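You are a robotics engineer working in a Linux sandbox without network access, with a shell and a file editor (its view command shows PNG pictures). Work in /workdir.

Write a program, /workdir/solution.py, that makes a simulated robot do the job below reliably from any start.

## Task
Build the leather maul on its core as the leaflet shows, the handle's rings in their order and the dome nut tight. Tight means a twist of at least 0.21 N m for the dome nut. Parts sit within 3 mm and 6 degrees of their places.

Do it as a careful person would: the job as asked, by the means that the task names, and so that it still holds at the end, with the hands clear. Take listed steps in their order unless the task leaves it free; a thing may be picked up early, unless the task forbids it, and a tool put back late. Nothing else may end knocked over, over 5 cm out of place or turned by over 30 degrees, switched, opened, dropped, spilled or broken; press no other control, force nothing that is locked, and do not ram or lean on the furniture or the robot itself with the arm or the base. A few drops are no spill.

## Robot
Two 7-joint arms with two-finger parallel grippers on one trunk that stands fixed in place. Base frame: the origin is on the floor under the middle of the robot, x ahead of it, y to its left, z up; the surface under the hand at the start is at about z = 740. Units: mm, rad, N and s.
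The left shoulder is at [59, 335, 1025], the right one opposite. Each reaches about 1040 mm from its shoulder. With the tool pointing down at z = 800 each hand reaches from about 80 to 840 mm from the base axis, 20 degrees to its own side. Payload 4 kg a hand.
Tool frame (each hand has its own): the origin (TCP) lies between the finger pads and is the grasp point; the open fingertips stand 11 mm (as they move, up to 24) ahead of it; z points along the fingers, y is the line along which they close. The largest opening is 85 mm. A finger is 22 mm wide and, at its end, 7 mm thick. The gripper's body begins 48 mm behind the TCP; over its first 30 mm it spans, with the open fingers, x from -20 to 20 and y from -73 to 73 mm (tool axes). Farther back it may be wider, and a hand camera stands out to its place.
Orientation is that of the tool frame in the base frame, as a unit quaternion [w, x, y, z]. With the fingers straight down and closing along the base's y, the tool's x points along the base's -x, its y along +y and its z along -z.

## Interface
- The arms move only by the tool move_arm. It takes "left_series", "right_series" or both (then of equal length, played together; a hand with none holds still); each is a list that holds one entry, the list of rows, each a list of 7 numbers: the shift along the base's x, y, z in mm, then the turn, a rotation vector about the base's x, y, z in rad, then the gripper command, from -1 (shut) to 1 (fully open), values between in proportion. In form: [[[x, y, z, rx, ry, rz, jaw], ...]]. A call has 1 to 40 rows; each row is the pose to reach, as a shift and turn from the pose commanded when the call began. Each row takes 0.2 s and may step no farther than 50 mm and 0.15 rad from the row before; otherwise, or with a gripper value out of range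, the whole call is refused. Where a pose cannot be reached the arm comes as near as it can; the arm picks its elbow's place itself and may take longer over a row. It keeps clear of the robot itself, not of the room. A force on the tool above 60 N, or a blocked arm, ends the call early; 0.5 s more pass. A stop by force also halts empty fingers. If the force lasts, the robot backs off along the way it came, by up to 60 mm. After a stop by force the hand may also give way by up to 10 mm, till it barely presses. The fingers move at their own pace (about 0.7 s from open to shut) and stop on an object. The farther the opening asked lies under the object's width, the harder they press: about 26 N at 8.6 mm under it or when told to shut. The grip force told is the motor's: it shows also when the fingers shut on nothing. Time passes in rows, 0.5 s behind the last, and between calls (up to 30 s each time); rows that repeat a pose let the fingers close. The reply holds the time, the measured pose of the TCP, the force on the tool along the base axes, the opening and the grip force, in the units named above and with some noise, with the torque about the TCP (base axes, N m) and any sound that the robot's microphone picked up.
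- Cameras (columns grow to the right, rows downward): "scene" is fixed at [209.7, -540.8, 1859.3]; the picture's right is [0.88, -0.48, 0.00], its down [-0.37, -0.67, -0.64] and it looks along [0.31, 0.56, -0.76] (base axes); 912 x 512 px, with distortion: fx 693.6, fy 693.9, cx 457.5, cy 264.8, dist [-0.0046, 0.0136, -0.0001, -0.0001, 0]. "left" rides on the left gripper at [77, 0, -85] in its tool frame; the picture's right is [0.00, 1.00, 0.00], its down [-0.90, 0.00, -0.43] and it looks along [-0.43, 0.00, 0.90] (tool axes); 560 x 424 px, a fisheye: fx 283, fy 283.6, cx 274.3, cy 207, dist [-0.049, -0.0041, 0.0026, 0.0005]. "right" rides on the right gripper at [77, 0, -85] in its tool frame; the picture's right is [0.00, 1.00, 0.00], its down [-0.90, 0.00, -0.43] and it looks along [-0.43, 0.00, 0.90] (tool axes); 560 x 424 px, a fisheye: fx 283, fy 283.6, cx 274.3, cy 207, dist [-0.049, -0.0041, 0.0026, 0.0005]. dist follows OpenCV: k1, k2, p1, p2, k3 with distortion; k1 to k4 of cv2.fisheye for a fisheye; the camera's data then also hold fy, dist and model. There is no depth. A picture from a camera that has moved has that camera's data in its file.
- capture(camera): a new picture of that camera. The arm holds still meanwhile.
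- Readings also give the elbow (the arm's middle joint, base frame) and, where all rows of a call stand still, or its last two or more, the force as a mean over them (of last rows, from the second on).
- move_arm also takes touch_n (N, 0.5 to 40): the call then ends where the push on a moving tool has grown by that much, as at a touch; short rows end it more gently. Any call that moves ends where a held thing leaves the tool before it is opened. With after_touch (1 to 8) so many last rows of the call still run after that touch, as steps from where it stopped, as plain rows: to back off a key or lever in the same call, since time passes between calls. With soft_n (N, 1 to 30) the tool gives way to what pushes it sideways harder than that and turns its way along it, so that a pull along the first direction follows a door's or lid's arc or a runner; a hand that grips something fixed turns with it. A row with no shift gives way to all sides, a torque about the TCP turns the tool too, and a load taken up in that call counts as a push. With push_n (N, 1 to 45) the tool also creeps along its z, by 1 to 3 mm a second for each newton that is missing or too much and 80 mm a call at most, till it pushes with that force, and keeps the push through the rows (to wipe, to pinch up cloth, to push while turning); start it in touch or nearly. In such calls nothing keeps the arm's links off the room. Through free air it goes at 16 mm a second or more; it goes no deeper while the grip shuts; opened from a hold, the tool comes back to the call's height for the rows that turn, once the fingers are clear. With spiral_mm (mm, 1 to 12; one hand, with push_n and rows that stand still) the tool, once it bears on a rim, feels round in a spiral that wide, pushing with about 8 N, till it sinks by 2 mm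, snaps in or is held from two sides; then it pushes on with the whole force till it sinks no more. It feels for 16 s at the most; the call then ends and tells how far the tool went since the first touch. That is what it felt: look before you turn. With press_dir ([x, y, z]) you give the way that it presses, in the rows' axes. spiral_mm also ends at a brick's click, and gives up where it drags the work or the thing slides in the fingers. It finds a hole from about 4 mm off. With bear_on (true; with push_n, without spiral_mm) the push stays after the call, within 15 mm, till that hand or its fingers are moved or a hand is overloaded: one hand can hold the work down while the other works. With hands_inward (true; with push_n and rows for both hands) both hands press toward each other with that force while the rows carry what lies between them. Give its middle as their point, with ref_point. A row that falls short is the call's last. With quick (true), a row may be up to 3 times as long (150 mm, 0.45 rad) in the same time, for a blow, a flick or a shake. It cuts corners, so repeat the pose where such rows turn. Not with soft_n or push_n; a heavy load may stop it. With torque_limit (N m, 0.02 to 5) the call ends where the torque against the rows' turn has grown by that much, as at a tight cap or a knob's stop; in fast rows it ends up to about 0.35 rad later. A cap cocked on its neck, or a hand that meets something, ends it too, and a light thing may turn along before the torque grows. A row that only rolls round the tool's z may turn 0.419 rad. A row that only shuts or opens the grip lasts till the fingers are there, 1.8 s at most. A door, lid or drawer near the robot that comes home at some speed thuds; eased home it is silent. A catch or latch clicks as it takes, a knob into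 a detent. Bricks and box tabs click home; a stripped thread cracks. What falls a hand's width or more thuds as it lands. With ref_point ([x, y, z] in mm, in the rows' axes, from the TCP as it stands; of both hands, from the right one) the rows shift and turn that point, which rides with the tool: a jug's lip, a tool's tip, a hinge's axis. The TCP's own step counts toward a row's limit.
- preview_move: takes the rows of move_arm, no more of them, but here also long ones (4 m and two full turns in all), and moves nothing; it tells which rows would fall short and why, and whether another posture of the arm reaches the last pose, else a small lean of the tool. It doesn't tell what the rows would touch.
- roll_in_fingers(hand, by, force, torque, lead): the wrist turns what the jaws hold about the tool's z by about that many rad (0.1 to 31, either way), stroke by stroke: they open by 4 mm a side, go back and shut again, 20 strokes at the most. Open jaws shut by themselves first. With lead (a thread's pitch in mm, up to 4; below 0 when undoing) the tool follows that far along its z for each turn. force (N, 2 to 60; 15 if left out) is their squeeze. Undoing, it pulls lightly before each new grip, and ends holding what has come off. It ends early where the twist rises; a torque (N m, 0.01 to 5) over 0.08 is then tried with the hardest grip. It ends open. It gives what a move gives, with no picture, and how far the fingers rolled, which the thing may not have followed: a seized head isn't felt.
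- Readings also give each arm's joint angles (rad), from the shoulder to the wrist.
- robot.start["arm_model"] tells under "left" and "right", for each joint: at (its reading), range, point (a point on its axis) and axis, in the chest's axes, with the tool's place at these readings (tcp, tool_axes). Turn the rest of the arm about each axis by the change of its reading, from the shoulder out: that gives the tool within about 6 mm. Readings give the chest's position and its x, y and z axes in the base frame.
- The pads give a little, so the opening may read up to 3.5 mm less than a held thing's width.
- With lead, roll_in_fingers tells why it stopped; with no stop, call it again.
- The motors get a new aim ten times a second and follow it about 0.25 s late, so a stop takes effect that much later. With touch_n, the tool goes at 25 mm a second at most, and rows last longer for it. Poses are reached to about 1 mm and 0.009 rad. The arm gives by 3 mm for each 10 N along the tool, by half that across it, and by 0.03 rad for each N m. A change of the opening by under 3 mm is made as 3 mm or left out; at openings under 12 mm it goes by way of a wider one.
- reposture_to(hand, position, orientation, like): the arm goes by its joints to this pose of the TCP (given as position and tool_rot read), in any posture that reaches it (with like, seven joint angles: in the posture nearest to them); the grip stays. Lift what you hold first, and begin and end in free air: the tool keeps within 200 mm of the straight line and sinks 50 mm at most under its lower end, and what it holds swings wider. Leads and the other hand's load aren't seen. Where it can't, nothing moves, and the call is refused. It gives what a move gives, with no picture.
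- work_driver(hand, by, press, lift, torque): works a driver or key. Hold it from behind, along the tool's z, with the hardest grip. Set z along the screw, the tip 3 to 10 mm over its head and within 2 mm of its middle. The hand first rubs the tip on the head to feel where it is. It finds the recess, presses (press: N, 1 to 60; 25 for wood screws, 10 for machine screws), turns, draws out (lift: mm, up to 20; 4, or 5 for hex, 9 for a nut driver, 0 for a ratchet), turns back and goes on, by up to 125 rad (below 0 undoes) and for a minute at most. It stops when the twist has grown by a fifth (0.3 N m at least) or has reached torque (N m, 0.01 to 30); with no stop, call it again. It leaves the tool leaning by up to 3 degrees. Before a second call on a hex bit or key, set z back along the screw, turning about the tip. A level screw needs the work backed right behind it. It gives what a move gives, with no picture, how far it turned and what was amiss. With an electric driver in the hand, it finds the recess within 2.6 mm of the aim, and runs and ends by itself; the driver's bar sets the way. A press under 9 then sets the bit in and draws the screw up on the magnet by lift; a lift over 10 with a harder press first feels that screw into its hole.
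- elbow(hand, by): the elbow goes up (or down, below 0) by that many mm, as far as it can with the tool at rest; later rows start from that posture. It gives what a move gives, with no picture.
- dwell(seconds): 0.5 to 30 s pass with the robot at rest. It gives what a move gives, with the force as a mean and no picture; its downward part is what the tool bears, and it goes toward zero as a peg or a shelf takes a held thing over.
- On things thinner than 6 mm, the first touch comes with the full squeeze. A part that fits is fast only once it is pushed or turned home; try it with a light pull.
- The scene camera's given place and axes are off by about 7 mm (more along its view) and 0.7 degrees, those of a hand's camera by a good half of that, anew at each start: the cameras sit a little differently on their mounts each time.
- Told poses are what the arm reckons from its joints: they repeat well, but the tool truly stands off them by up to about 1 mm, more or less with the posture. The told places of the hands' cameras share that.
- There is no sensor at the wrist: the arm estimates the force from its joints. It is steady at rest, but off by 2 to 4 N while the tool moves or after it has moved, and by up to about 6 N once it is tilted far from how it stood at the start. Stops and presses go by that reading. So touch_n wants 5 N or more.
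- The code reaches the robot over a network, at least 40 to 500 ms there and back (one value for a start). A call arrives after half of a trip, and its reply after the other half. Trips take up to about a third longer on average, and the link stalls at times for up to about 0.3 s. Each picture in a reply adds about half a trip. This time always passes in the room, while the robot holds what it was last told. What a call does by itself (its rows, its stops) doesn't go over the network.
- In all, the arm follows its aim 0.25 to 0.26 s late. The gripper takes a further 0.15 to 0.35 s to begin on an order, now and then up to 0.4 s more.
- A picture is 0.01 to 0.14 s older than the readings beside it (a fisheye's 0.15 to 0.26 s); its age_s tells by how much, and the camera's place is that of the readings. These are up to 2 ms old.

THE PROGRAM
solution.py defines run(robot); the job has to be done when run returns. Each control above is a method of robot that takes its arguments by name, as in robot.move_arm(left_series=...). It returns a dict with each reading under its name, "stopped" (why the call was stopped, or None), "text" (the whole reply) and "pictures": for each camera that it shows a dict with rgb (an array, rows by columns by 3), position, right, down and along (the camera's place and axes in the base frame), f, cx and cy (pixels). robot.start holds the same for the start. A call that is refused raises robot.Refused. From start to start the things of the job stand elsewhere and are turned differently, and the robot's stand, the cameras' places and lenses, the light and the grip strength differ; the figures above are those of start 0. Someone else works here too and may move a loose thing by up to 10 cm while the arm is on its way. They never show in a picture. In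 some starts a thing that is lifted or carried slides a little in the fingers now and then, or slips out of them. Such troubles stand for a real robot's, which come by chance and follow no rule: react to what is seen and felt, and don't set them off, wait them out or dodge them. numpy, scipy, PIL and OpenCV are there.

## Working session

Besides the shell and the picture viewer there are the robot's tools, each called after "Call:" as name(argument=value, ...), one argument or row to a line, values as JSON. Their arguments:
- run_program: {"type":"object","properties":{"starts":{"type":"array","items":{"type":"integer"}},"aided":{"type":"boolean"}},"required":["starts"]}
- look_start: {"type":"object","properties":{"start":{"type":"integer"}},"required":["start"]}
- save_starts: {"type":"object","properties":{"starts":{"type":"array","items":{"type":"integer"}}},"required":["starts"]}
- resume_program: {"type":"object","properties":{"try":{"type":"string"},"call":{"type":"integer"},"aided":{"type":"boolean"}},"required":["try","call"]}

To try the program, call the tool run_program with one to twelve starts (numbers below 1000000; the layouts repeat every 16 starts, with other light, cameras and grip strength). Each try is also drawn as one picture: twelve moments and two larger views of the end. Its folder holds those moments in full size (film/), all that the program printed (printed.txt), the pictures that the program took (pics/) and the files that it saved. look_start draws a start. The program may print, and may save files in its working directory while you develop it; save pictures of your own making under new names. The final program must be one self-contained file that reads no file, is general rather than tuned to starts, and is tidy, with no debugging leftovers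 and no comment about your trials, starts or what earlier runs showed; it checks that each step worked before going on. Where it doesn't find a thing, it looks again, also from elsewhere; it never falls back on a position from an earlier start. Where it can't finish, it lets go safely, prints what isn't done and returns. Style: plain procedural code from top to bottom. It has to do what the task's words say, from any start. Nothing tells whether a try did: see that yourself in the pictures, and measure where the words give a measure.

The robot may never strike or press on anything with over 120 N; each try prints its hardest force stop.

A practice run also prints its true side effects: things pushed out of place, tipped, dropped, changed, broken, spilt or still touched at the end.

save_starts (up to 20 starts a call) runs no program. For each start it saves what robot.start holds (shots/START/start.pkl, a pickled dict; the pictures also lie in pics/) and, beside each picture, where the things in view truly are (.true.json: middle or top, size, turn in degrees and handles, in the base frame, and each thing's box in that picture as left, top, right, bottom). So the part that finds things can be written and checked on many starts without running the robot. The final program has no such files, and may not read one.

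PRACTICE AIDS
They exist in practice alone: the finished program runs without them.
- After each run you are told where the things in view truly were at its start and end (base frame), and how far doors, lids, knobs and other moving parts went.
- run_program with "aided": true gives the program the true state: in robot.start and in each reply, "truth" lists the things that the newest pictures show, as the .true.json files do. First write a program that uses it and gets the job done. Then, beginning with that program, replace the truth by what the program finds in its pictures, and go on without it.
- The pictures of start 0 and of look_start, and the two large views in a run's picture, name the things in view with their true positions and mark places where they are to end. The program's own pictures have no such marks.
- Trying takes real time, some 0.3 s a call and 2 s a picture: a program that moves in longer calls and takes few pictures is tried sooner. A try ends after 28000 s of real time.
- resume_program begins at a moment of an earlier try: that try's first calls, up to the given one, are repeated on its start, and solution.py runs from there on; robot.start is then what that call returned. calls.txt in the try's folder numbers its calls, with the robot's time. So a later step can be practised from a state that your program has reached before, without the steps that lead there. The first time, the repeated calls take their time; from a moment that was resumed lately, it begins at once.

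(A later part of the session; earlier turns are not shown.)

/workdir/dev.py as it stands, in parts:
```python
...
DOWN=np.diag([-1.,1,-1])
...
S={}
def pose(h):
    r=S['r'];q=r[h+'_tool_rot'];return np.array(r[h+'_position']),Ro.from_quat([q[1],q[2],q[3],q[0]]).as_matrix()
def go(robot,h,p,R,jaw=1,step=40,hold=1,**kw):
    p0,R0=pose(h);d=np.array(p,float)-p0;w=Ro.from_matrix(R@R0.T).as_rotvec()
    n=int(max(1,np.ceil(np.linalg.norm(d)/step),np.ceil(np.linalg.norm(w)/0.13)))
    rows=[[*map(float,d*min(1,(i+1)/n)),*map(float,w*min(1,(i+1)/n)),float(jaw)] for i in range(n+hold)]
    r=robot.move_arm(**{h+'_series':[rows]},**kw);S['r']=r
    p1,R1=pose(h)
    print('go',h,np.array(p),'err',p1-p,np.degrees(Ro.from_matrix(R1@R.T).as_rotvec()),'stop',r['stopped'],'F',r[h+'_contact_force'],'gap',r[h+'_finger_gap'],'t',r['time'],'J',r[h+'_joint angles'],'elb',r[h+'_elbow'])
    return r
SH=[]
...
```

Call:
run_program(
  starts=[0],
  aided=true,
)

```text
start 0: the program ran to its end; ended at 34 s after 29 calls; force stops 0; side effects: none; picture: runs/003_start0/film.png
truly, at the start (base frame, mm): nylon maul head middle [826.0, 240.0, 772.0], turned -132.0 degrees; brass guard middle [546.0, 33.0, 744.0], turned 29.0 degrees; black leather ring middle [675.0, -23.0, 746.0], turned -68.0 degrees; red leather ring middle [508.0, 134.0, 746.0], turned 125.0 degrees; beige leather ring middle [420.0, 353.0, 746.0], turned -65.0 degrees; brown leather ring middle [521.0, 207.0, 746.0], turned -165.0 degrees; brown leather ring middle [792.0, 157.0, 746.0], turned 58.0 degrees; beige leather ring middle [536.0, 370.0, 746.0], turned 82.0 degrees; red leather ring middle [428.0, 40.0, 746.0], turned 102.0 degrees; black leather ring middle [732.0, 201.0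, 746.0], turned 27.0 degrees; steel pommel middle [711.0, 117.0, 746.0], turned -19.0 degrees; dome nut middle [623.0, 45.0, 751.0], turned 148.0 degrees; brass k type middle [488.0, -120.0, 751.0], turned -90.0 degrees; brass i type middle [488.0, -175.0, 751.0], turned -90.0 degrees
truly, at the end (base frame, mm): nylon maul head middle [826.0, 240.0, 772.0], turned -132.0 degrees; brass guard middle [546.0, 33.0, 744.0], turned 29.0 degrees; black leather ring middle [675.0, -23.0, 746.0], turned -68.0 degrees; red leather ring middle [508.0, 134.0, 746.0], turned 125.0 degrees; beige leather ring middle [420.0, 353.0, 746.0], turned -65.0 degrees; brown leather ring middle [521.0, 207.0, 746.0], turned -165.0 degrees; brown leather ring middle [792.0, 157.0, 746.0], turned 58.0 degrees; beige leather ring middle [536.0, 370.0, 746.0], turned 82.0 degrees; red leather ring middle [428.0, 40.0, 746.0], turned 102.0 degrees; black leather ring middle [732.0, 201.0, 746.0], turned 27.0 degrees; steel pommel middle [711.0, 117.0, 746.0], turned -19.0 degrees; dome nut middle [623.0, 45.0, 751.0], turned 148.0 degrees; brass k type middle [488.0, -120.0, 751.0], turned -90.0 degrees; brass r type middle [568.0, -120.0, 751.0], turned -90.0 degrees; brass i type middle [488.0, -175.0, 751.0], turned -90.0 degrees; brass w type middle [648.0, -120.0, 751.0], turned -90.0 degrees
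000] err [-0.5  0.1  0.8] [ 0.03  0.25 -0.01] stop None F [0.7, 0.3, 0.1] gap 85.2 t 11.0 J [-0.141, 1.072, -1.435, 0.836, 1.105, 1.808, 1.726] elb [421.1, 392.1, 1232.0]
go left [ 540  190 1050] err [0.6 0.3 0.1] [ 0.23 -0.11 -0.23] stop None F [0.4, -0.1, 0.7] gap 85.2 t 13.2 J [-0.314, 0.93, -1.599, 1.21, 0.97, 1.806, 2.168] elb [373.9, 444.0, 1280.9]
go left [520 190 900] err [ 19.2  -0.9 143.5] [ 0.43 28.85 -0.25] stop stopped in row 2 (left hand): the arm was blocked (upper arm on something outside); the commanded pose is now the measured one F [0.8, 0.7, 1.7] gap 85.2 t 14.3 J [-0.326, 0.929, -1.6, 1.251, 0.979, 1.777, 2.15] elb [372.0, 448.0, 1282.0]
go left [560 150 940] err [-20.7  25.6  91. ] [ 1.12 45.18 -1.29] stop stopped in row 2 (left hand): the arm was blocked (upper arm on something outside); the commanded pose is now the measured one F [0.3, 0.1, 0.3] gap 85.2 t 15.5 J [-0.328, 0.922, -1.597, 1.34, 1.014, 1.695, 2.107] elb [370.0, 447.9, 1284.0]
go left [ 500  190 1050] err [ 34.  -20.4 -20. ] [ 0.59 14.38 -2.  ] stop stopped in row 2 (left hand): the arm was blocked (upper arm on something outside); the commanded pose is now the measured one F [0.3, 0.5, 2.2] gap 85.2 t 16.6 J [-0.33, 0.915, -1.602, 1.37, 1.014, 1.674, 2.089] elb [367.8, 448.1, 1287.0]
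go left [ 780  190 1040] err [ 0.6  1.2 -0.9] [-0.23  0.08 -0.04] stop None F [0.7, -1.2, 1.6] gap 85.2 t 19.0 J [-0.045, 1.086, -1.419, 0.599, 1.351, 1.59, 2.592] elb [428.1, 358.1, 1226.8]
go left [ 500  190 1100] err [-0.3 -0.4  0.7] [ 0.11 -0.23  0.23] stop None F [1.9, 0.3, 1.0] gap 85.2 t 21.6 J [-0.353, 0.763, -1.538, 1.216, 0.791, 1.801, 2.192] elb [323.9, 438.9, 1333.8]
go left [ 500  250 1050] err [ -2.4 -70.1  39.3] [-0.23 -0.11 -1.26] stop stopped in row 2 (left hand): the arm was blocked (upper arm on something outside); the commanded pose is now the measured one F [0.3, 0.9, 0.8] gap 30.0 t 23.6 J [-0.34, 0.764, -1.52, 1.246, 0.782, 1.765, 2.196] elb [327.0, 436.2, 1332.9]
go right [ 500    0 1100] err [-9.3 -3.4  3.7] [-3.22  3.33 -5.38] stop None F [-1.4, -0.8, -0.4] gap 85.2 t 31.4 J [-0.056, 1.752, -2.806, 1.759, 1.635, 1.735, 3.06] elb [472.9, -370.9, 951.1]
go left [ 500  250 1050] err [ -6.3 -75.5  38.4] [-0.34 -1.71 65.76] stop stopped in row 5 (left hand): the arm was blocked (upper arm on something outside); the commanded pose is now the measured one F [0.4, 0.7, -0.6] gap 30.0 t 34.1 J [-0.333, 0.792, -1.595, 1.279, 0.848, 1.785, 2.529] elb [334.9, 437.8, 1325.0]
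```

```bash
cd /workdir; ls -R runs/003_start0 | head -80; cut -c1-330 runs/003_start0/printed.txt; cat runs/003_start0/calls.txt | cut -c1-200
```

```text
runs/003_start0:
calls.txt
film
film.png
pics
printed.txt
shots.pkl
solution.py

runs/003_start0/film:
00_0s.png
01_8s.png
02_8s.png
03_13s.png
04_13s.png
05_19s.png
06_19s.png
07_31s.png
08_31s.png
09_34s.png
10_34s.png
11_34s.png

runs/003_start0/pics:
000_left.json
000_left.png
000_right.json
000_right.png
000_scene.json
000_scene.png
002_left.json
002_left.png
004_left.json
004_left.png
006_left.json
006_left.png
009_left.json
009_left.png
011_left.json
011_left.png
014_left.json
014_left.png
016_left.json
016_left.png
018_left.json
018_left.png
020_left.json
020_left.png
023_left.json
023_left.png
025_left.json
025_left.png
029_right.json
029_right.png
030_left.json
030_left.png
032_right.json
032_right.png
033_scene.json
033_scene.png
go left [ 560  190 1100] err [-0.2 -0.1 -0.3] [0.   0.11 0.  ] stop None F [0.1, 0.7, 0.6] gap 85.2 t 1.8 J [0.087, 0.539, -0.372, 0.995, 0.188, 1.639, 2.744] elb [274.0, 317.0, 1387.0]
time: 1.8
left_position: [559.8, 189.9, 1099.7]
left_tool_rot: [-0.001, 0.0, 1.0, 0.0]
left_contact_force: [0.1, 0.7, 0.6]
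left_moment: [-0.2, 0.13, -0.01]
left_finger_gap: 85.2
left_finger_force: 0.1
left_joint angles: [0.087, 0.539, -0.372, 0.995, 0.188, 1.639, 2.744]
left_elbow: [274.0, 317.0, 1387.0]
right_position: [372.6, -52.4, 1161.6]
right_tool_rot: [0.001, 0.0, 1.0, 0.0]
right_contact_force: [0.2, -0.2, -0.6]
right_moment: [0.07, 0.08, -0.06]
right_finger_gap: 85.2
right_finger_force: 0.1
right_joint angles: [0.752, 0.253, 0.04, 1.192, -0.009, 1.695, 2.428]
right_elbow: [141.1, -262.1, 1431.9]
left joints allow a turn about the tool's z of: [0.349, -6.283]
chest position: [-0.1, 0.1, 1024.7]
chest axes: [[1.0, -0.0001, 0.0], [0.0001, 1.0, 0.0], [0.0, 0.0, 1.0]]
dict_keys(['stopped', 'text', 'time', 'left_position', 'left_tool_rot', 'left_contact_force', 'left_moment', 'left_finger_gap', 'left_finger_force', 'left_joint angles', 'left_elbow', 'right_position', 'right_tool_rot', 'right_contact_force', 'right_moment', 'right_finger_gap', 'right_finger_force', 'right_joint angles', 'right_
taken
dict_keys(['stopped', 'text', 'taken', 'truth', 'pictures'])
go left [ 600  190 1020] err [ 0.3 -0.3  0.1] [0.   0.11 0.  ] stop None F [1.9, 0.8, -0.6] gap 85.2 t 3.4 J [0.079, 0.654, -0.361, 1.051, 0.218, 1.471, 2.749] elb [314.1, 315.9, 1360.0]
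go left [ 648  190 1000] err [-0.3  0.3 -0.7] [0.   0.11 0.  ] stop None F [-0.5, 0.3, 0.6] gap 85.2 t 4.7 J [0.099, 0.791, -0.346, 0.859, 0.244, 1.525, 2.784] elb [357.0, 306.0, 1322.0]
go left [ 648  190 1000] err [ 0.  -0.3 -0.2] [-0.43 -0.28 18.89] stop None F [-0.2, 0.3, 0.6] gap 85.2 t 7.8 J [-0.115, 1.264, -1.948, 0.857, 1.571, 2.044, 3.056] elb [455.1, 390.0, 1158.0]
go left [ 648  190 1000] err [-0.5  0.1  0.8] [ 0.03  0.25 -0.01] stop None F [0.7, 0.3, 0.1] gap 85.2 t 11.0 J [-0.141, 1.072, -1.435, 0.836, 1.105, 1.808, 1.726] elb [421.1, 392.1, 1232.0]
go left [ 540  190 1050] err [0.6 0.3 0.1] [ 0.23 -0.11 -0.23] stop None F [0.4, -0.1, 0.7] gap 85.2 t 13.2 J [-0.314, 0.93, -1.599, 1.21, 0.97, 1.806, 2.168] elb [373.9, 444.0, 1280.9]
go left [520 190 900] err [ 19.2  -0.9 143.5] [ 0.43 28.85 -0.25] stop stopped in row 2 (left hand): the arm was blocked (upper arm on something outside); the commanded pose is now the measured one F [0.8, 0.7, 1.7] gap 85.2 t 14.3 J [-0.326, 0.929, -1.6, 1.251, 0.979, 1.777, 2.15] elb [372.0, 448.0, 1282.0]
go left [560 150 940] err [-20.7  25.6  91. ] [ 1.12 45.18 -1.29] stop stopped in row 2 (left hand): the arm was blocked (upper arm on something outside); the commanded pose is now the measured one F [0.3, 0.1, 0.3] gap 85.2 t 15.5 J [-0.328, 0.922, -1.597, 1.34, 1.014, 1.695, 2.107] elb [370.0, 447.9, 1284.0]
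go left [ 500  190 1050] err [ 34.  -20.4 -20. ] [ 0.59 14.38 -2.  ] stop stopped in row 2 (left hand): the arm was blocked (upper arm on something outside); the commanded pose is now the measured one F [0.3, 0.5, 2.2] gap 85.2 t 16.6 J [-0.33, 0.915, -1.602, 1.37, 1.014, 1.674, 2.089] elb [367.8, 448.1, 1287.0]
go left [ 780  190 1040] err [ 0.6  1.2 -0.9] [-0.23  0.08 -0.04] stop None F [0.7, -1.2, 1.6] gap 85.2 t 19.0 J [-0.045, 1.086, -1.419, 0.599, 1.351, 1.59, 2.592] elb [428.1, 358.1, 1226.8]
go left [ 500  190 1100] err [-0.3 -0.4  0.7] [ 0.11 -0.23  0.23] stop None F [1.9, 0.3, 1.0] gap 85.2 t 21.6 J [-0.353, 0.763, -1.538, 1.216, 0.791, 1.801, 2.192] elb [323.9, 438.9, 1333.8]
go left [ 500  250 1050] err [ -2.4 -70.1  39.3] [-0.23 -0.11 -1.26] stop stopped in row 2 (left hand): the arm was blocked (upper arm on something outside); the commanded pose is now the measured one F [0.3, 0.9, 0.8] gap 30.0 t 23.6 J [-0.34, 0.764, -1.52, 1.246, 0.782, 1.765, 2.196] elb [327.0, 436.2, 1332.9]
go right [ 500    0 1100] err [-9.3 -3.4  3.7] [-3.22  3.33 -5.38] stop None F [-1.4, -0.8, -0.4] gap 85.2 t 31.4 J [-0.056, 1.752, -2.806, 1.759, 1.635, 1.735, 3.06] elb [472.9, -370.9, 951.1]
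go left [ 500  250 1050] err [ -6.3 -75.5  38.4] [-0.34 -1.71 65.76] stop stopped in row 5 (left hand): the arm was blocked (upper arm on something outside); the commanded pose is now the measured one F [0.4, 0.7, -0.6] gap 30.0 t 34.1 J [-0.333, 0.792, -1.595, 1.279, 0.848, 1.785, 2.529] elb [334.9, 437.8, 1325.0]
1 1.8 s move_arm
2 1.9 s capture
3 3.4 s move_arm
4 3.5 s capture
5 4.7 s move_arm
6 4.8 s capture
7 7.8 s move_arm
8 7.9 s capture
9 11.0 s move_arm
10 11.1 s capture
11 13.2 s move_arm
12 13.3 s capture
13 14.3 s move_arm
14 14.4 s capture
15 15.5 s move_arm
16 15.6 s capture
17 16.6 s move_arm
18 16.7 s capture
19 19.0 s move_arm
20 19.1 s capture
21 21.6 s move_arm
22 21.7 s capture
23 23.6 s move_arm
24 31.4 s move_arm
25 31.6 s capture
26 31.7 s capture
27 34.1 s move_arm
28 34.2 s capture
29 34.4 s capture
```

View /workdir/runs/003_start0/film.png

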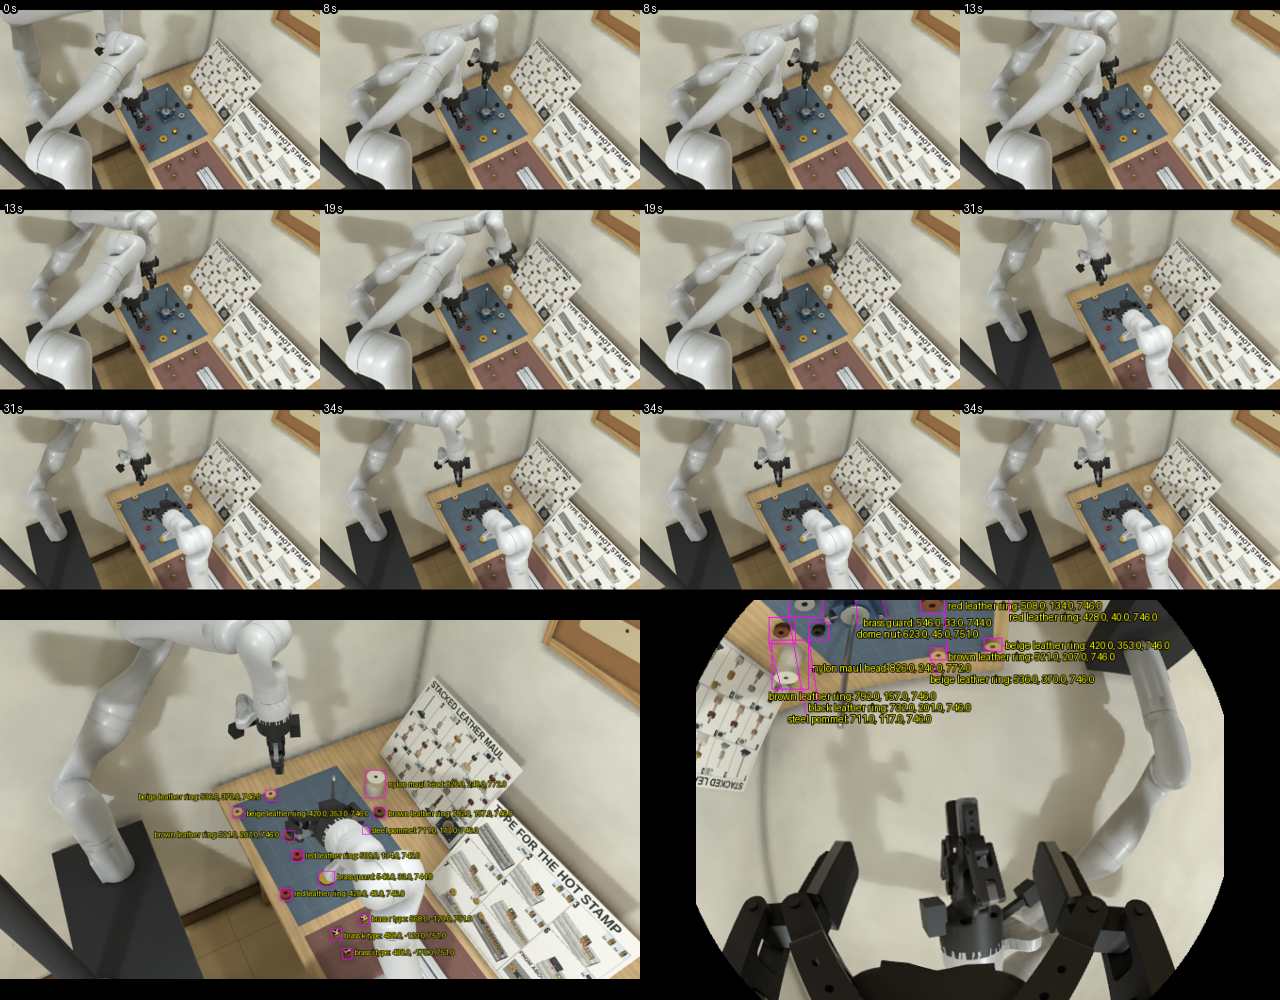

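```bash
cd /workdir; cat > m2.py <<'E'
import sys,glob,numpy as np,cv2
from PIL import Image
def mont(ims,cols,out='v/a.png',sc=1):
    h=max(i.shape[0] for i in ims);w=max(i.shape[1] for i in ims)
    rows=(len(ims)+cols-1)//cols;M=np.zeros((rows*h,cols*w,3),np.uint8)
    for k,i in enumerate(ims):
        if i.ndim==2:i=np.dstack([i]*3)
        M[k//cols*h:k//cols*h+i.shape[0],k%cols*w:k%cols*w+i.shape[1]]=i
    if sc!=1:M=cv2.resize(M,None,fx=sc,fy=sc,interpolation=cv2.INTER_CUBIC if sc>1 else cv2.INTER_AREA)
    Image.fromarray(M).save('/workdir/'+out)
if __name__=='__main__':
    mont([np.array(Image.open(f).convert('RGB')) for f in sys.argv[3:]],int(sys.argv[1]),sc=float(sys.argv[2]))
E
P=runs/003_start0/pics; python3 m2.py 3 1 $P/002_left.png $P/004_left.png $P/006_left.png $P/009_left.png $P/011_left.png $P/023_left.png; cat $P/004_left.json; python3 -c "
import pickle
s=pickle.load(open('runs/003_start0/shots.pkl','rb'));print(s[0][1]['truth'],s[0][1]['taken'])" | cut -c1-600
```

```text
{"position": [524.7, 190.4, 1104.7], "right": [0.0009, 1.0, 0.0013], "down": [0.9036, -0.0014, 0.4283], "along": [0.4283, 0.0008, -0.9036], "f": 283.0, "cx": 274.3, "cy": 207.0, "fy": 283.6, "dist": [-0.049, -0.0041, 0.0026, 0.0005], "model": "fisheye", "age_s": 0.202}[{'name': 'nylon maul head', 'centre': [826.0, 240.0, 772.0], 'size': [54.0, 54.0, 64.0], 'yaw': -132.0, 'tilt': 0, 'foot_top_z': [740.0, 804.0]}, {'name': 'brass guard', 'centre': [546.0, 33.0, 744.0], 'size': [42.0, 42.0, 8.0], 'yaw': 29.0, 'tilt': 0, 'foot_top_z': [740.0, 748.0]}, {'name': 'black leather ring', 'centre': [675.0, -23.0, 746.0], 'size': [26.0, 26.0, 12.0], 'yaw': -68.0, 'tilt': 0, 'foot_top_z': [740.0, 752.0]}, {'name': 'red leather ring', 'centre': [508.0, 134.0, 746.0], 'size': [29.0, 29.0, 12.0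], 'yaw': 125.0, 'tilt': 0, 'foot_top_z': [740.0, 752.0]}, {'name': 'beige leath
```

View /workdir/v/a.png

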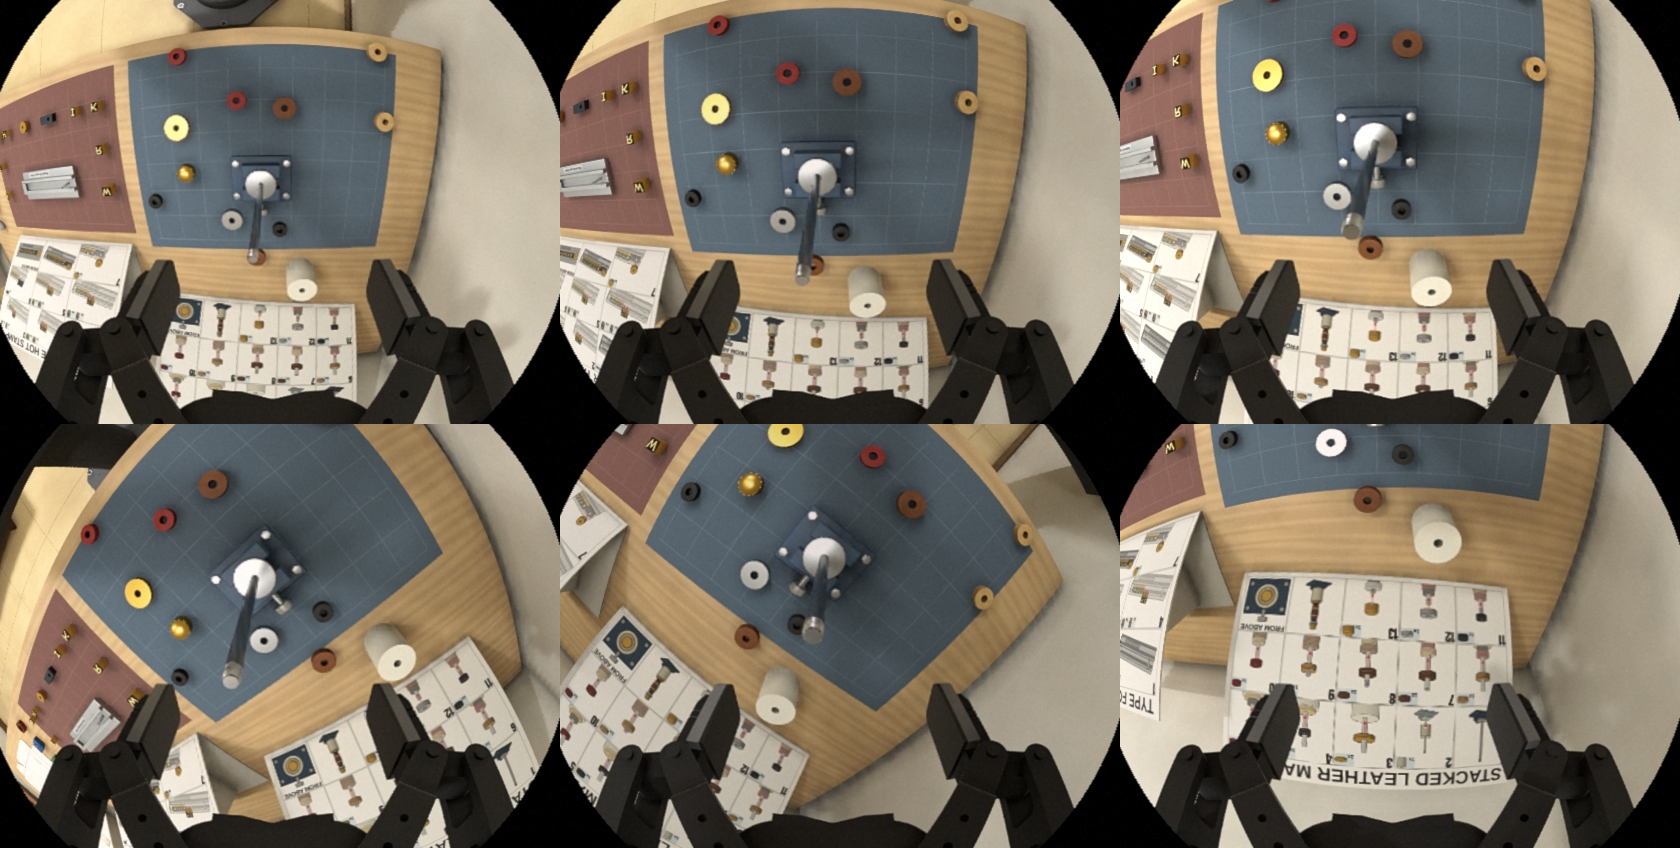

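```bash
cd /workdir; python3 -c "
from m2 import *
P='runs/003_start0/pics/'
L=lambda n:np.array(Image.open(P+n+'.png').convert('RGB'))
z=lambda i,x,y,w,h,s:cv2.resize(i[y:y+h,x:x+w],None,fx=s,fy=s,interpolation=cv2.INTER_CUBIC)
mont([z(L('006_left'),190,100,140,160,4),z(L('011_left'),190,80,140,160,4),z(L('009_left'),190,110,140,160,4),z(L('029_right'),200,180,186,213,3),z(L('032_right'),200,190,186,213,3),z(L('033_scene'),330,40,186,213,3)],3)
"
```

```text
(no output)
```

View /workdir/v/a.png

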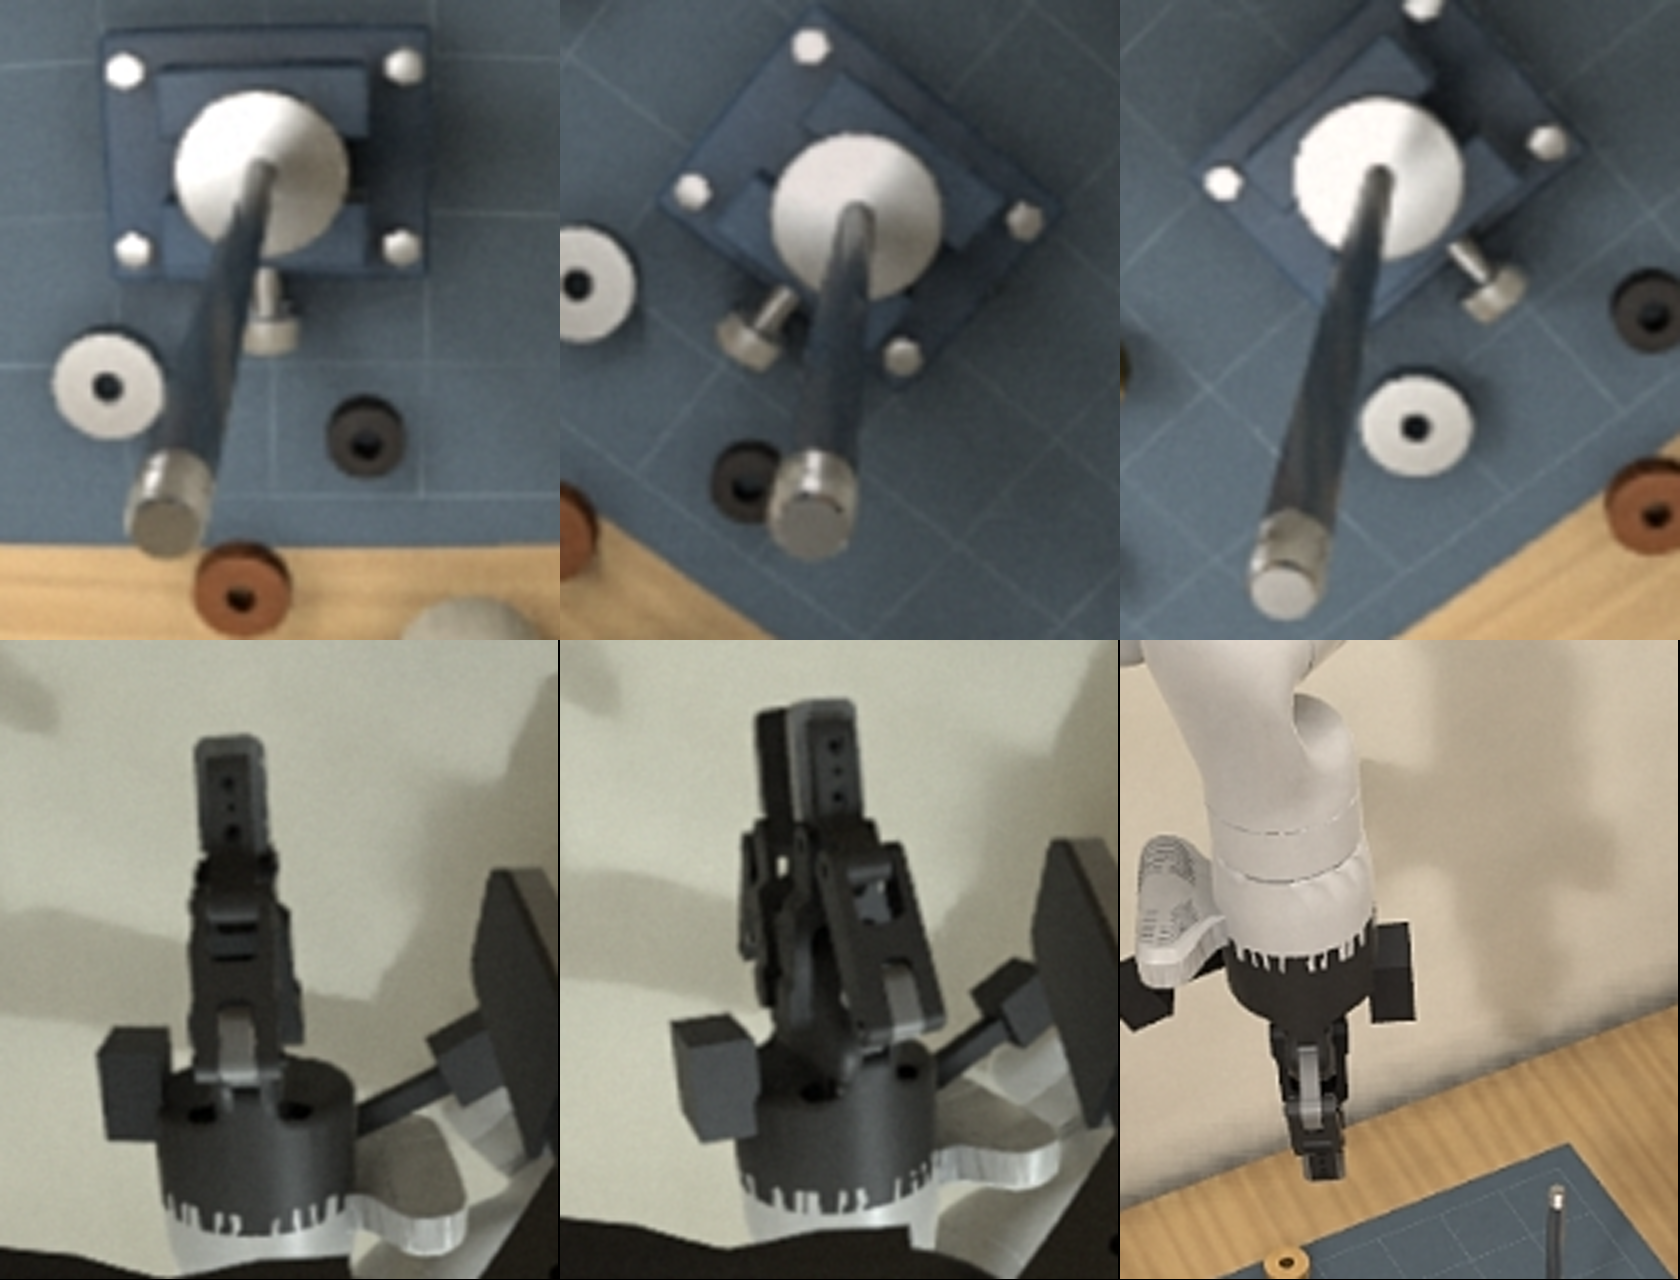

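```bash
cd /workdir; cat >> dev.py <<'E'
def aim(psi,a):
    psi,a=np.radians(psi),np.radians(a);c,s=np.cos(psi),np.sin(psi)
    return np.array([[np.cos(a)*c,np.cos(a)*s,np.sin(a)],[s,-c,0],[np.sin(a)*c,np.sin(a)*s,-np.cos(a)]]).T
def hd(R):
    return np.degrees(np.arctan2(R[0,1],-R[1,1])),np.degrees(np.arcsin(R[2,0]))
def go2(robot,h,p,psi0,psi,a,jaw=1,step=40,hold=1,**kw):
    p0,R0=pose(h);d=np.array(p,float)-p0;ps,a0=hd(R0);ps+=360*round((psi0-ps)/360)
    n=int(max(1,np.ceil(np.linalg.norm(d)/step),np.ceil(np.hypot(psi-ps,a-a0)/7.5)))
    rows=[]
    for i in range(n+hold):
        t=min(1,(i+1)/n)
        rows.append([*map(float,d*t),*map(float,Ro.from_matrix(aim(ps+(psi-ps)*t,a0+(a-a0)*t)@R0.T).as_rotvec()),float(jaw)])
    r=robot.move_arm(**{h+'_series':[rows]},**kw);S['r']=r
    p1,R1=pose(h)
    print('go',h,np.array(p),psi,a,'err',p1-p,np.degrees(Ro.from_matrix(R1@aim(psi,a).T).as_rotvec()),'stop',r['stopped'],'F',r[h+'_contact_force'],'gap',r[h+'_finger_gap'],'t',r['time'],'J',r[h+'_joint angles'],'elb',r[h+'_elbow'])
    return r
def shot(robot,c):
    r=robot.capture(camera=c);SH.append((c,r['pictures'][c],{k:v for k,v in S['r'].items() if k!='pictures'},r.get('truth')));pickle.dump(SH,open('shots.pkl','wb'));return r
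def quat(R):
    q=Ro.from_matrix(R).as_quat();return [float(q[3]),*map(float,q[:3])]
E
cat dev.py > solution.py; cat >> solution.py <<'E'
def run(robot):
    S['r']=robot.start
    go(robot,'right',[400,-250,1160],DOWN)
    go2(robot,'left',[500,220,1080],180,270,0);shot(robot,'left')
    go2(robot,'left',[500,220,1080],270,360,0);shot(robot,'left')
    L=0
    for p,psi,a in [([560,190,1020],0,29),([648,180,1020],0,29),([640,180,990],0,29),([640,180,990],-40,29),([640,180,990],30,29),([600,180,1000],30,0),([600,180,1000],-60,0),([600,180,1000],0,0),([520,120,900],0,29),([520,120,820],0,29),([520,120,1000],0,29),([700,150,1010],0,70),([500,200,1050],0,0)]:
        go2(robot,'left',p,L,psi,a);L=psi;shot(robot,'left')
    print(robot.preview_move(left_series=[[[400,0,0,0,0,0,1]]])['text'])
    r=robot.elbow(hand='left',by=-40);print(r['text']);S['r']=r
    r=robot.elbow(hand='left',by=100);print(r['text']);S['r']=r
    go2(robot,'left',[500,200,1000],0,0,0,jaw=-0.3,hold=5)
    R=aim(90,70)
    try:
        r=robot.reposture_to(hand='right',position=[500,-30,1000],orientation=quat(R),like=[0.5,0.5,0,1.5,0,1.0,0]);print(r['text']);S['r']=r
    except robot.Refused as e: print(e)
    shot(robot,'right')
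    go2(robot,'right',[530,20,1000],90,90,90);shot(robot,'right')
    go2(robot,'right',[500,20,1030],90,90,90);shot(robot,'right')
    go2(robot,'left',[500,200,1000],0,-90,0,jaw=-0.3);shot(robot,'right')
    go2(robot,'left',[500,200,1000],0,-90,0,jaw=0.3,hold=5);shot(robot,'right')
    go2(robot,'left',[500,200,1000],-90,90,0,jaw=0.3);shot(robot,'right')
E
```

```text
(no output)
```

Call:
run_program(
  starts=[0],
  aided=true,
)

```text
start 0: the program ran to its end; ended at 65 s after 47 calls; force stops 0; side effects: none; picture: runs/004_start0/film.png
truly, at the start (base frame, mm): nylon maul head middle [826.0, 240.0, 772.0], turned -132.0 degrees; brass guard middle [546.0, 33.0, 744.0], turned 29.0 degrees; black leather ring middle [675.0, -23.0, 746.0], turned -68.0 degrees; red leather ring middle [508.0, 134.0, 746.0], turned 125.0 degrees; beige leather ring middle [420.0, 353.0, 746.0], turned -65.0 degrees; brown leather ring middle [521.0, 207.0, 746.0], turned -165.0 degrees; brown leather ring middle [792.0, 157.0, 746.0], turned 58.0 degrees; beige leather ring middle [536.0, 370.0, 746.0], turned 82.0 degrees; red leather ring middle [428.0, 40.0, 746.0], turned 102.0 degrees; black leather ring middle [732.0, 201.0, 746.0], turned 27.0 degrees; steel pommel middle [711.0, 117.0, 746.0], turned -19.0 degrees; dome nut middle [623.0, 45.0, 751.0], turned 148.0 degrees; brass k type middle [488.0, -120.0, 751.0], turned -90.0 degrees; brass i type middle [488.0, -175.0, 751.0], turned -90.0 degrees
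truly, at the end (base frame, mm): nylon maul head middle [826.0, 240.0, 772.0], turned -132.0 degrees; brass guard middle [546.0, 33.0, 744.0], turned 29.0 degrees; black leather ring middle [675.0, -23.0, 746.0], turned -68.0 degrees; red leather ring middle [508.0, 134.0, 746.0], turned 125.0 degrees; beige leather ring middle [420.0, 353.0, 746.0], turned -65.0 degrees; brown leather ring middle [521.0, 207.0, 746.0], turned -165.0 degrees; brown leather ring middle [792.0, 157.0, 746.0], turned 58.0 degrees; beige leather ring middle [536.0, 370.0, 746.0], turned 82.0 degrees; red leather ring middle [428.0, 40.0, 746.0], turned 102.0 degrees; black leather ring middle [732.0, 201.0, 746.0], turned 27.0 degrees; steel pommel middle [711.0, 117.0, 746.0], turned -19.0 degrees; dome nut middle [623.0, 45.0, 751.0], turned 148.0 degrees; brass k type middle [488.0, -120.0, 751.0], turned -90.0 degrees; brass r type middle [568.0, -120.0, 751.0], turned -90.0 degrees; brass i type middle [488.0, -175.0, 751.0], turned -90.0 degrees; brass w type middle [648.0, -120.0, 751.0], turned -90.0 degrees
eft_finger_force: 0.1
left_joint angles: [0.019, 0.396, -0.407, 1.384, 0.157, 1.391, -0.431]
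left_elbow: [220.0, 333.0, 1414.2]
left hand out of reach, approached as far as the arm can: row 1
right_position: [399.7, -250.0, 1159.9]
right_tool_rot: [0.0, 0.0, 1.0, -0.001]
right_contact_force: [-1.1, 0.6, -0.8]
right_moment: [-0.3, -0.08, -0.11]
right_finger_gap: 85.2
right_finger_force: 0.0
right_joint angles: [0.391, 0.08, 0.182, 1.41, -0.014, 1.651, 2.932]
right_elbow: [94.9, -322.1, 1444.0]
chest position: [-0.1, 0.1, 1024.7]
chest axes: [[1.0, 0.0, 0.0], [0.0, 1.0, 0.0], [0.0, 0.0, 1.0]]
go left [ 500  200 1000] 0 0 err [-0.2 -0.1  0.2] [ 0.11  0.   -0.11] stop None F [0.5, 0.3, 2.2] gap 30.4 t 45.6 J [0.019, 0.429, -0.398, 1.499, 0.171, 1.25, -0.436] elb [233.0, 332.0, 1409.0]
time: 51.0
left_position: [499.8, 199.9, 1000.3]
left_tool_rot: [-0.001, 1.0, -0.001, 0.0]
left_contact_force: [0.0, 1.0, 1.4]
left_moment: [-0.08, 0.09, -0.23]
left_finger_gap: 30.4
left_finger_force: 0.0
left_joint angles: [0.019, 0.428, -0.398, 1.499, 0.171, 1.25, -0.436]
left_elbow: [233.0, 332.0, 1409.0]
right_position: [500.3, -30.0, 999.9]
right_tool_rot: [-0.407, 0.579, 0.579, 0.404]
right_contact_force: [-0.6, -1.3, -1.3]
right_moment: [0.05, 0.19, -0.06]
right_finger_gap: 85.2
right_finger_force: 0.0
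right_joint angles: [-0.698, 1.23, -1.414, 1.831, 0.016, 0.494, 1.401]
right_elbow: [354.9, -592.1, 1171.1]
chest position: [-0.1, 0.1, 1024.7]
chest axes: [[1.0, 0.0, 0.0], [0.0, 1.0, 0.0], [0.0, 0.0, 1.0]]
go right [ 530   20 1000] 90 90 err [-0.6  0.6 -0.1] [ 0. -0.  0.] stop None F [-0.8, -0.6, -1.6] gap 85.2 t 52.6 J [-0.597, 1.649, -1.541, 1.747, 0.049, 0.421, 1.611] elb [401.0, -576.0, 997.9]
go right [ 500   20 1030] 90 90 err [ 0.2 -0.9  0. ] [ 0.   -0.11 -0.11] stop None F [-1.0, 0.0, -1.9] gap 85.2 t 54.0 J [-0.627, 1.59, -1.566, 1.855, 0.024, 0.34, 1.567] elb [394.2, -586.0, 1023.3]
go left [ 500  200 1000] -90 0 err [ 0.   0.3 -0.3] [-0.08 -0.08  0.16] stop None F [1.2, 0.9, 0.1] gap 30.4 t 57.4 J [-0.192, 0.499, -0.745, 1.494, 0.344, 1.281, 0.979] elb [253.1, 374.9, 1396.1]
go left [ 500  200 1000] -90 0 err [ 0.   0.2 -0.3] [-0.08 -0.08  0.16] stop None F [1.2, 1.0, 0.1] gap 55.2 t 59.4 J [-0.19, 0.499, -0.745, 1.494, 0.344, 1.281, 0.977] elb [252.9, 374.0, 1396.1]
go left [ 500  200 1000] 90 0 err [ 0.3 -0.3  0.7] [-0.16 -0.49 -0.4 ] stop None F [0.6, 0.2, -1.2] gap 55.2 t 65.2 J [0.274, 0.389, -0.016, 1.518, 0.007, 1.225, -1.855] elb [214.8, 292.1, 1414.0]
```

```bash
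cd /workdir; grep -v -E '^(left_|right_|chest)' runs/004_start0/printed.txt | cut -c1-300 ; python3 -c "
from m2 import *
import pickle
s=pickle.load(open('runs/004_start0/shots.pkl','rb'))
mont([x[1]['rgb'] for x in s[2:14]],4,sc=0.85)
mont([x[1]['rgb'] for x in s[15:21]],3,out='v/b.png')
"
```

```text
go right [ 400 -250 1160] err [-0.5 -0.5  0. ] [0. 0. 0.] stop None F [-1.9, -0.1, -0.5] gap 85.2 t 2.0 J [0.391, 0.08, 0.183, 1.412, -0.014, 1.651, 2.932] elb [94.0, -322.1, 1444.1]
go left [ 500  220 1080] 270 0 err [-0.4  0.2 -0.4] [0.24 0.24 0.  ] stop None F [0.3, 0.2, -0.3] gap 85.2 t 5.2 J [0.147, 0.351, -0.145, 1.325, 0.052, 1.475, 1.283] elb [203.0, 314.1, 1420.0]
go left [ 500  220 1080] 360 0 err [ 0.2 -0.6  0. ] [-0.   -0.34  0.  ] stop None F [-0.2, 0.6, 0.2] gap 85.2 t 8.6 J [0.332, 0.335, 0.127, 1.339, -0.042, 1.463, -0.206] elb [194.0, 290.0, 1422.0]
go left [ 560  190 1020] 0 29 err [0.2 0.6 0. ] [0.11 0.18 0.03] stop None F [0.3, -0.8, 1.3] gap 85.2 t 10.4 J [0.504, 0.232, 0.159, 1.812, 0.227, 0.639, -0.508] elb [148.1, 288.0, 1434.0]
go left [ 648  180 1020] 0 29 err [-0.1  0.2  0. ] [ 0.03 -0.07 -0.11] stop None F [-0.2, -1.3, 0.2] gap 85.2 t 12.0 J [0.415, 0.419, 0.131, 1.541, 0.147, 0.705, -0.396] elb [219.0, 266.0, 1409.0]
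go left [640 180 990] 0 29 err [-0.4 -0.9  0.6] [ 0.03 -0.18 -0.11] stop None F [0.1, -1.1, 0.7] gap 85.2 t 13.2 J [0.433, 0.431, 0.141, 1.627, 0.162, 0.609, -0.428] elb [222.1, 261.1, 1407.1]
go left [640 180 990] -40 29 err [0.5 0.6 0.3] [ 0.04 -0.09  0.05] stop None F [-0.8, 0.2, -0.1] gap 85.2 t 15.4 J [-0.152, 0.497, -0.4, 1.564, -0.098, 0.672, 0.599] elb [255.0, 366.1, 1395.9]
go left [640 180 990] 30 29 err [ 0.2 -0.4 -0.3] [-0.01 -0.03  0.16] stop None F [1.2, -0.7, 0.3] gap 85.2 t 18.4 J [0.721, 0.555, 0.422, 1.454, 0.234, 0.869, -1.044] elb [232.2, 186.9, 1381.0]
go left [ 600  180 1000] 30 0 err [-0.3  0.9 -0.4] [-0.28  0.16  0.13] stop None F [1.0, -0.7, 1.3] gap 85.2 t 20.2 J [0.372, 0.639, 0.215, 1.11, -0.134, 1.407, -0.702] elb [296.9, 244.1, 1362.2]
go left [ 600  180 1000] -60 0 err [ 0.2 -0.3 -0.5] [ 0.18 -0.37 -0.  ] stop None F [1.1, 0.4, 0.9] gap 85.2 t 23.8 J [0.215, 0.641, -0.112, 1.107, 0.073, 1.395, 0.73] elb [306.1, 282.0, 1363.2]
go left [ 600  180 1000] 0 0 err [ 0.1 -0.4  0.5] [-0.23 -0.11 -0.11] stop None F [1.1, -0.5, -0.2] gap 85.2 t 26.6 J [0.326, 0.635, 0.117, 1.108, -0.073, 1.4, -0.218] elb [298.9, 255.2, 1363.1]
go left [520 120 900] 0 29 err [-0.4  0.4  0.2] [ 0.03  0.04 -0.11] stop None F [0.0, -1.0, 1.3] gap 85.2 t 28.8 J [0.904, 0.429, 0.417, 2.03, 0.314, 0.293, -0.84] elb [175.0, 194.2, 1405.9]
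go left [520 120 820] 0 29 err [-0.2  0.2 -0.6] [ 0.03  0.04 -0.11] stop None F [0.8, -1.1, 2.1] gap 85.2 t 30.4 J [0.925, 0.628, 0.463, 2.103, 0.297, 0.037, -0.89] elb [215.1, 135.0, 1364.2]
go left [ 520  120 1000] 0 29 err [-0.3  0.1  0.8] [-0.2  -0.18  0.3 ] stop None F [-1.1, 0.1, 0.0] gap 85.2 t 32.4 J [0.911, 0.255, 0.394, 1.871, 0.281, 0.614, -0.752] elb [130.9, 248.1, 1431.1]
go left [ 700  150 1010] 0 70 err [ 0.1 -0.3  0.2] [ 0.32  0.27 -0.06] stop None F [-0.5, -2.1, 2.3] gap 85.2 t 34.7 J [1.244, 0.904, 1.246, 2.037, 0.314, -0.51, -1.114] elb [175.9, 16.1, 1280.1]
go left [ 500  200 1050] 0 0 err [ 0.6 -0.1  0.2] [ 0.   -0.23  0.23] stop None F [1.2, 0.0, 0.7] gap 85.2 t 38.1 J [0.318, 0.363, 0.047, 1.396, -0.016, 1.381, -0.276] elb [204.0, 287.9, 1418.0]
left hand would fall short: row 1 (row 1: joint 4, 6 at its end (1 is at the shoulder); short by 198.0 mm and 0.0 rad; no clear posture reaches the last pose from here)
time: 41.4
time: 43.6
left hand out of reach, approached as far as the arm can: row 1
go left [ 500  200 1000] 0 0 err [-0.2 -0.1  0.2] [ 0.11  0.   -0.11] stop None F [0.5, 0.3, 2.2] gap 30.4 t 45.6 J [0.019, 0.429, -0.398, 1.499, 0.171, 1.25, -0.436] elb [233.0, 332.0, 1409.0]
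time: 51.0
go right [ 530   20 1000] 90 90 err [-0.6  0.6 -0.1] [ 0. -0.  0.] stop None F [-0.8, -0.6, -1.6] gap 85.2 t 52.6 J [-0.597, 1.649, -1.541, 1.747, 0.049, 0.421, 1.611] elb [401.0, -576.0, 997.9]
go right [ 500   20 1030] 90 90 err [ 0.2 -0.9  0. ] [ 0.   -0.11 -0.11] stop None F [-1.0, 0.0, -1.9] gap 85.2 t 54.0 J [-0.627, 1.59, -1.566, 1.855, 0.024, 0.34, 1.567] elb [394.2, -586.0, 1023.3]
go left [ 500  200 1000] -90 0 err [ 0.   0.3 -0.3] [-0.08 -0.08  0.16] stop None F [1.2, 0.9, 0.1] gap 30.4 t 57.4 J [-0.192, 0.499, -0.745, 1.494, 0.344, 1.281, 0.979] elb [253.1, 374.9, 1396.1]
go left [ 500  200 1000] -90 0 err [ 0.   0.2 -0.3] [-0.08 -0.08  0.16] stop None F [1.2, 1.0, 0.1] gap 55.2 t 59.4 J [-0.19, 0.499, -0.745, 1.494, 0.344, 1.281, 0.977] elb [252.9, 374.0, 1396.1]
go left [ 500  200 1000] 90 0 err [ 0.3 -0.3  0.7] [-0.16 -0.49 -0.4 ] stop None F [0.6, 0.2, -1.2] gap 55.2 t 65.2 J [0.274, 0.389, -0.016, 1.518, 0.007, 1.225, -1.855] elb [214.8, 292.1, 1414.0]
```

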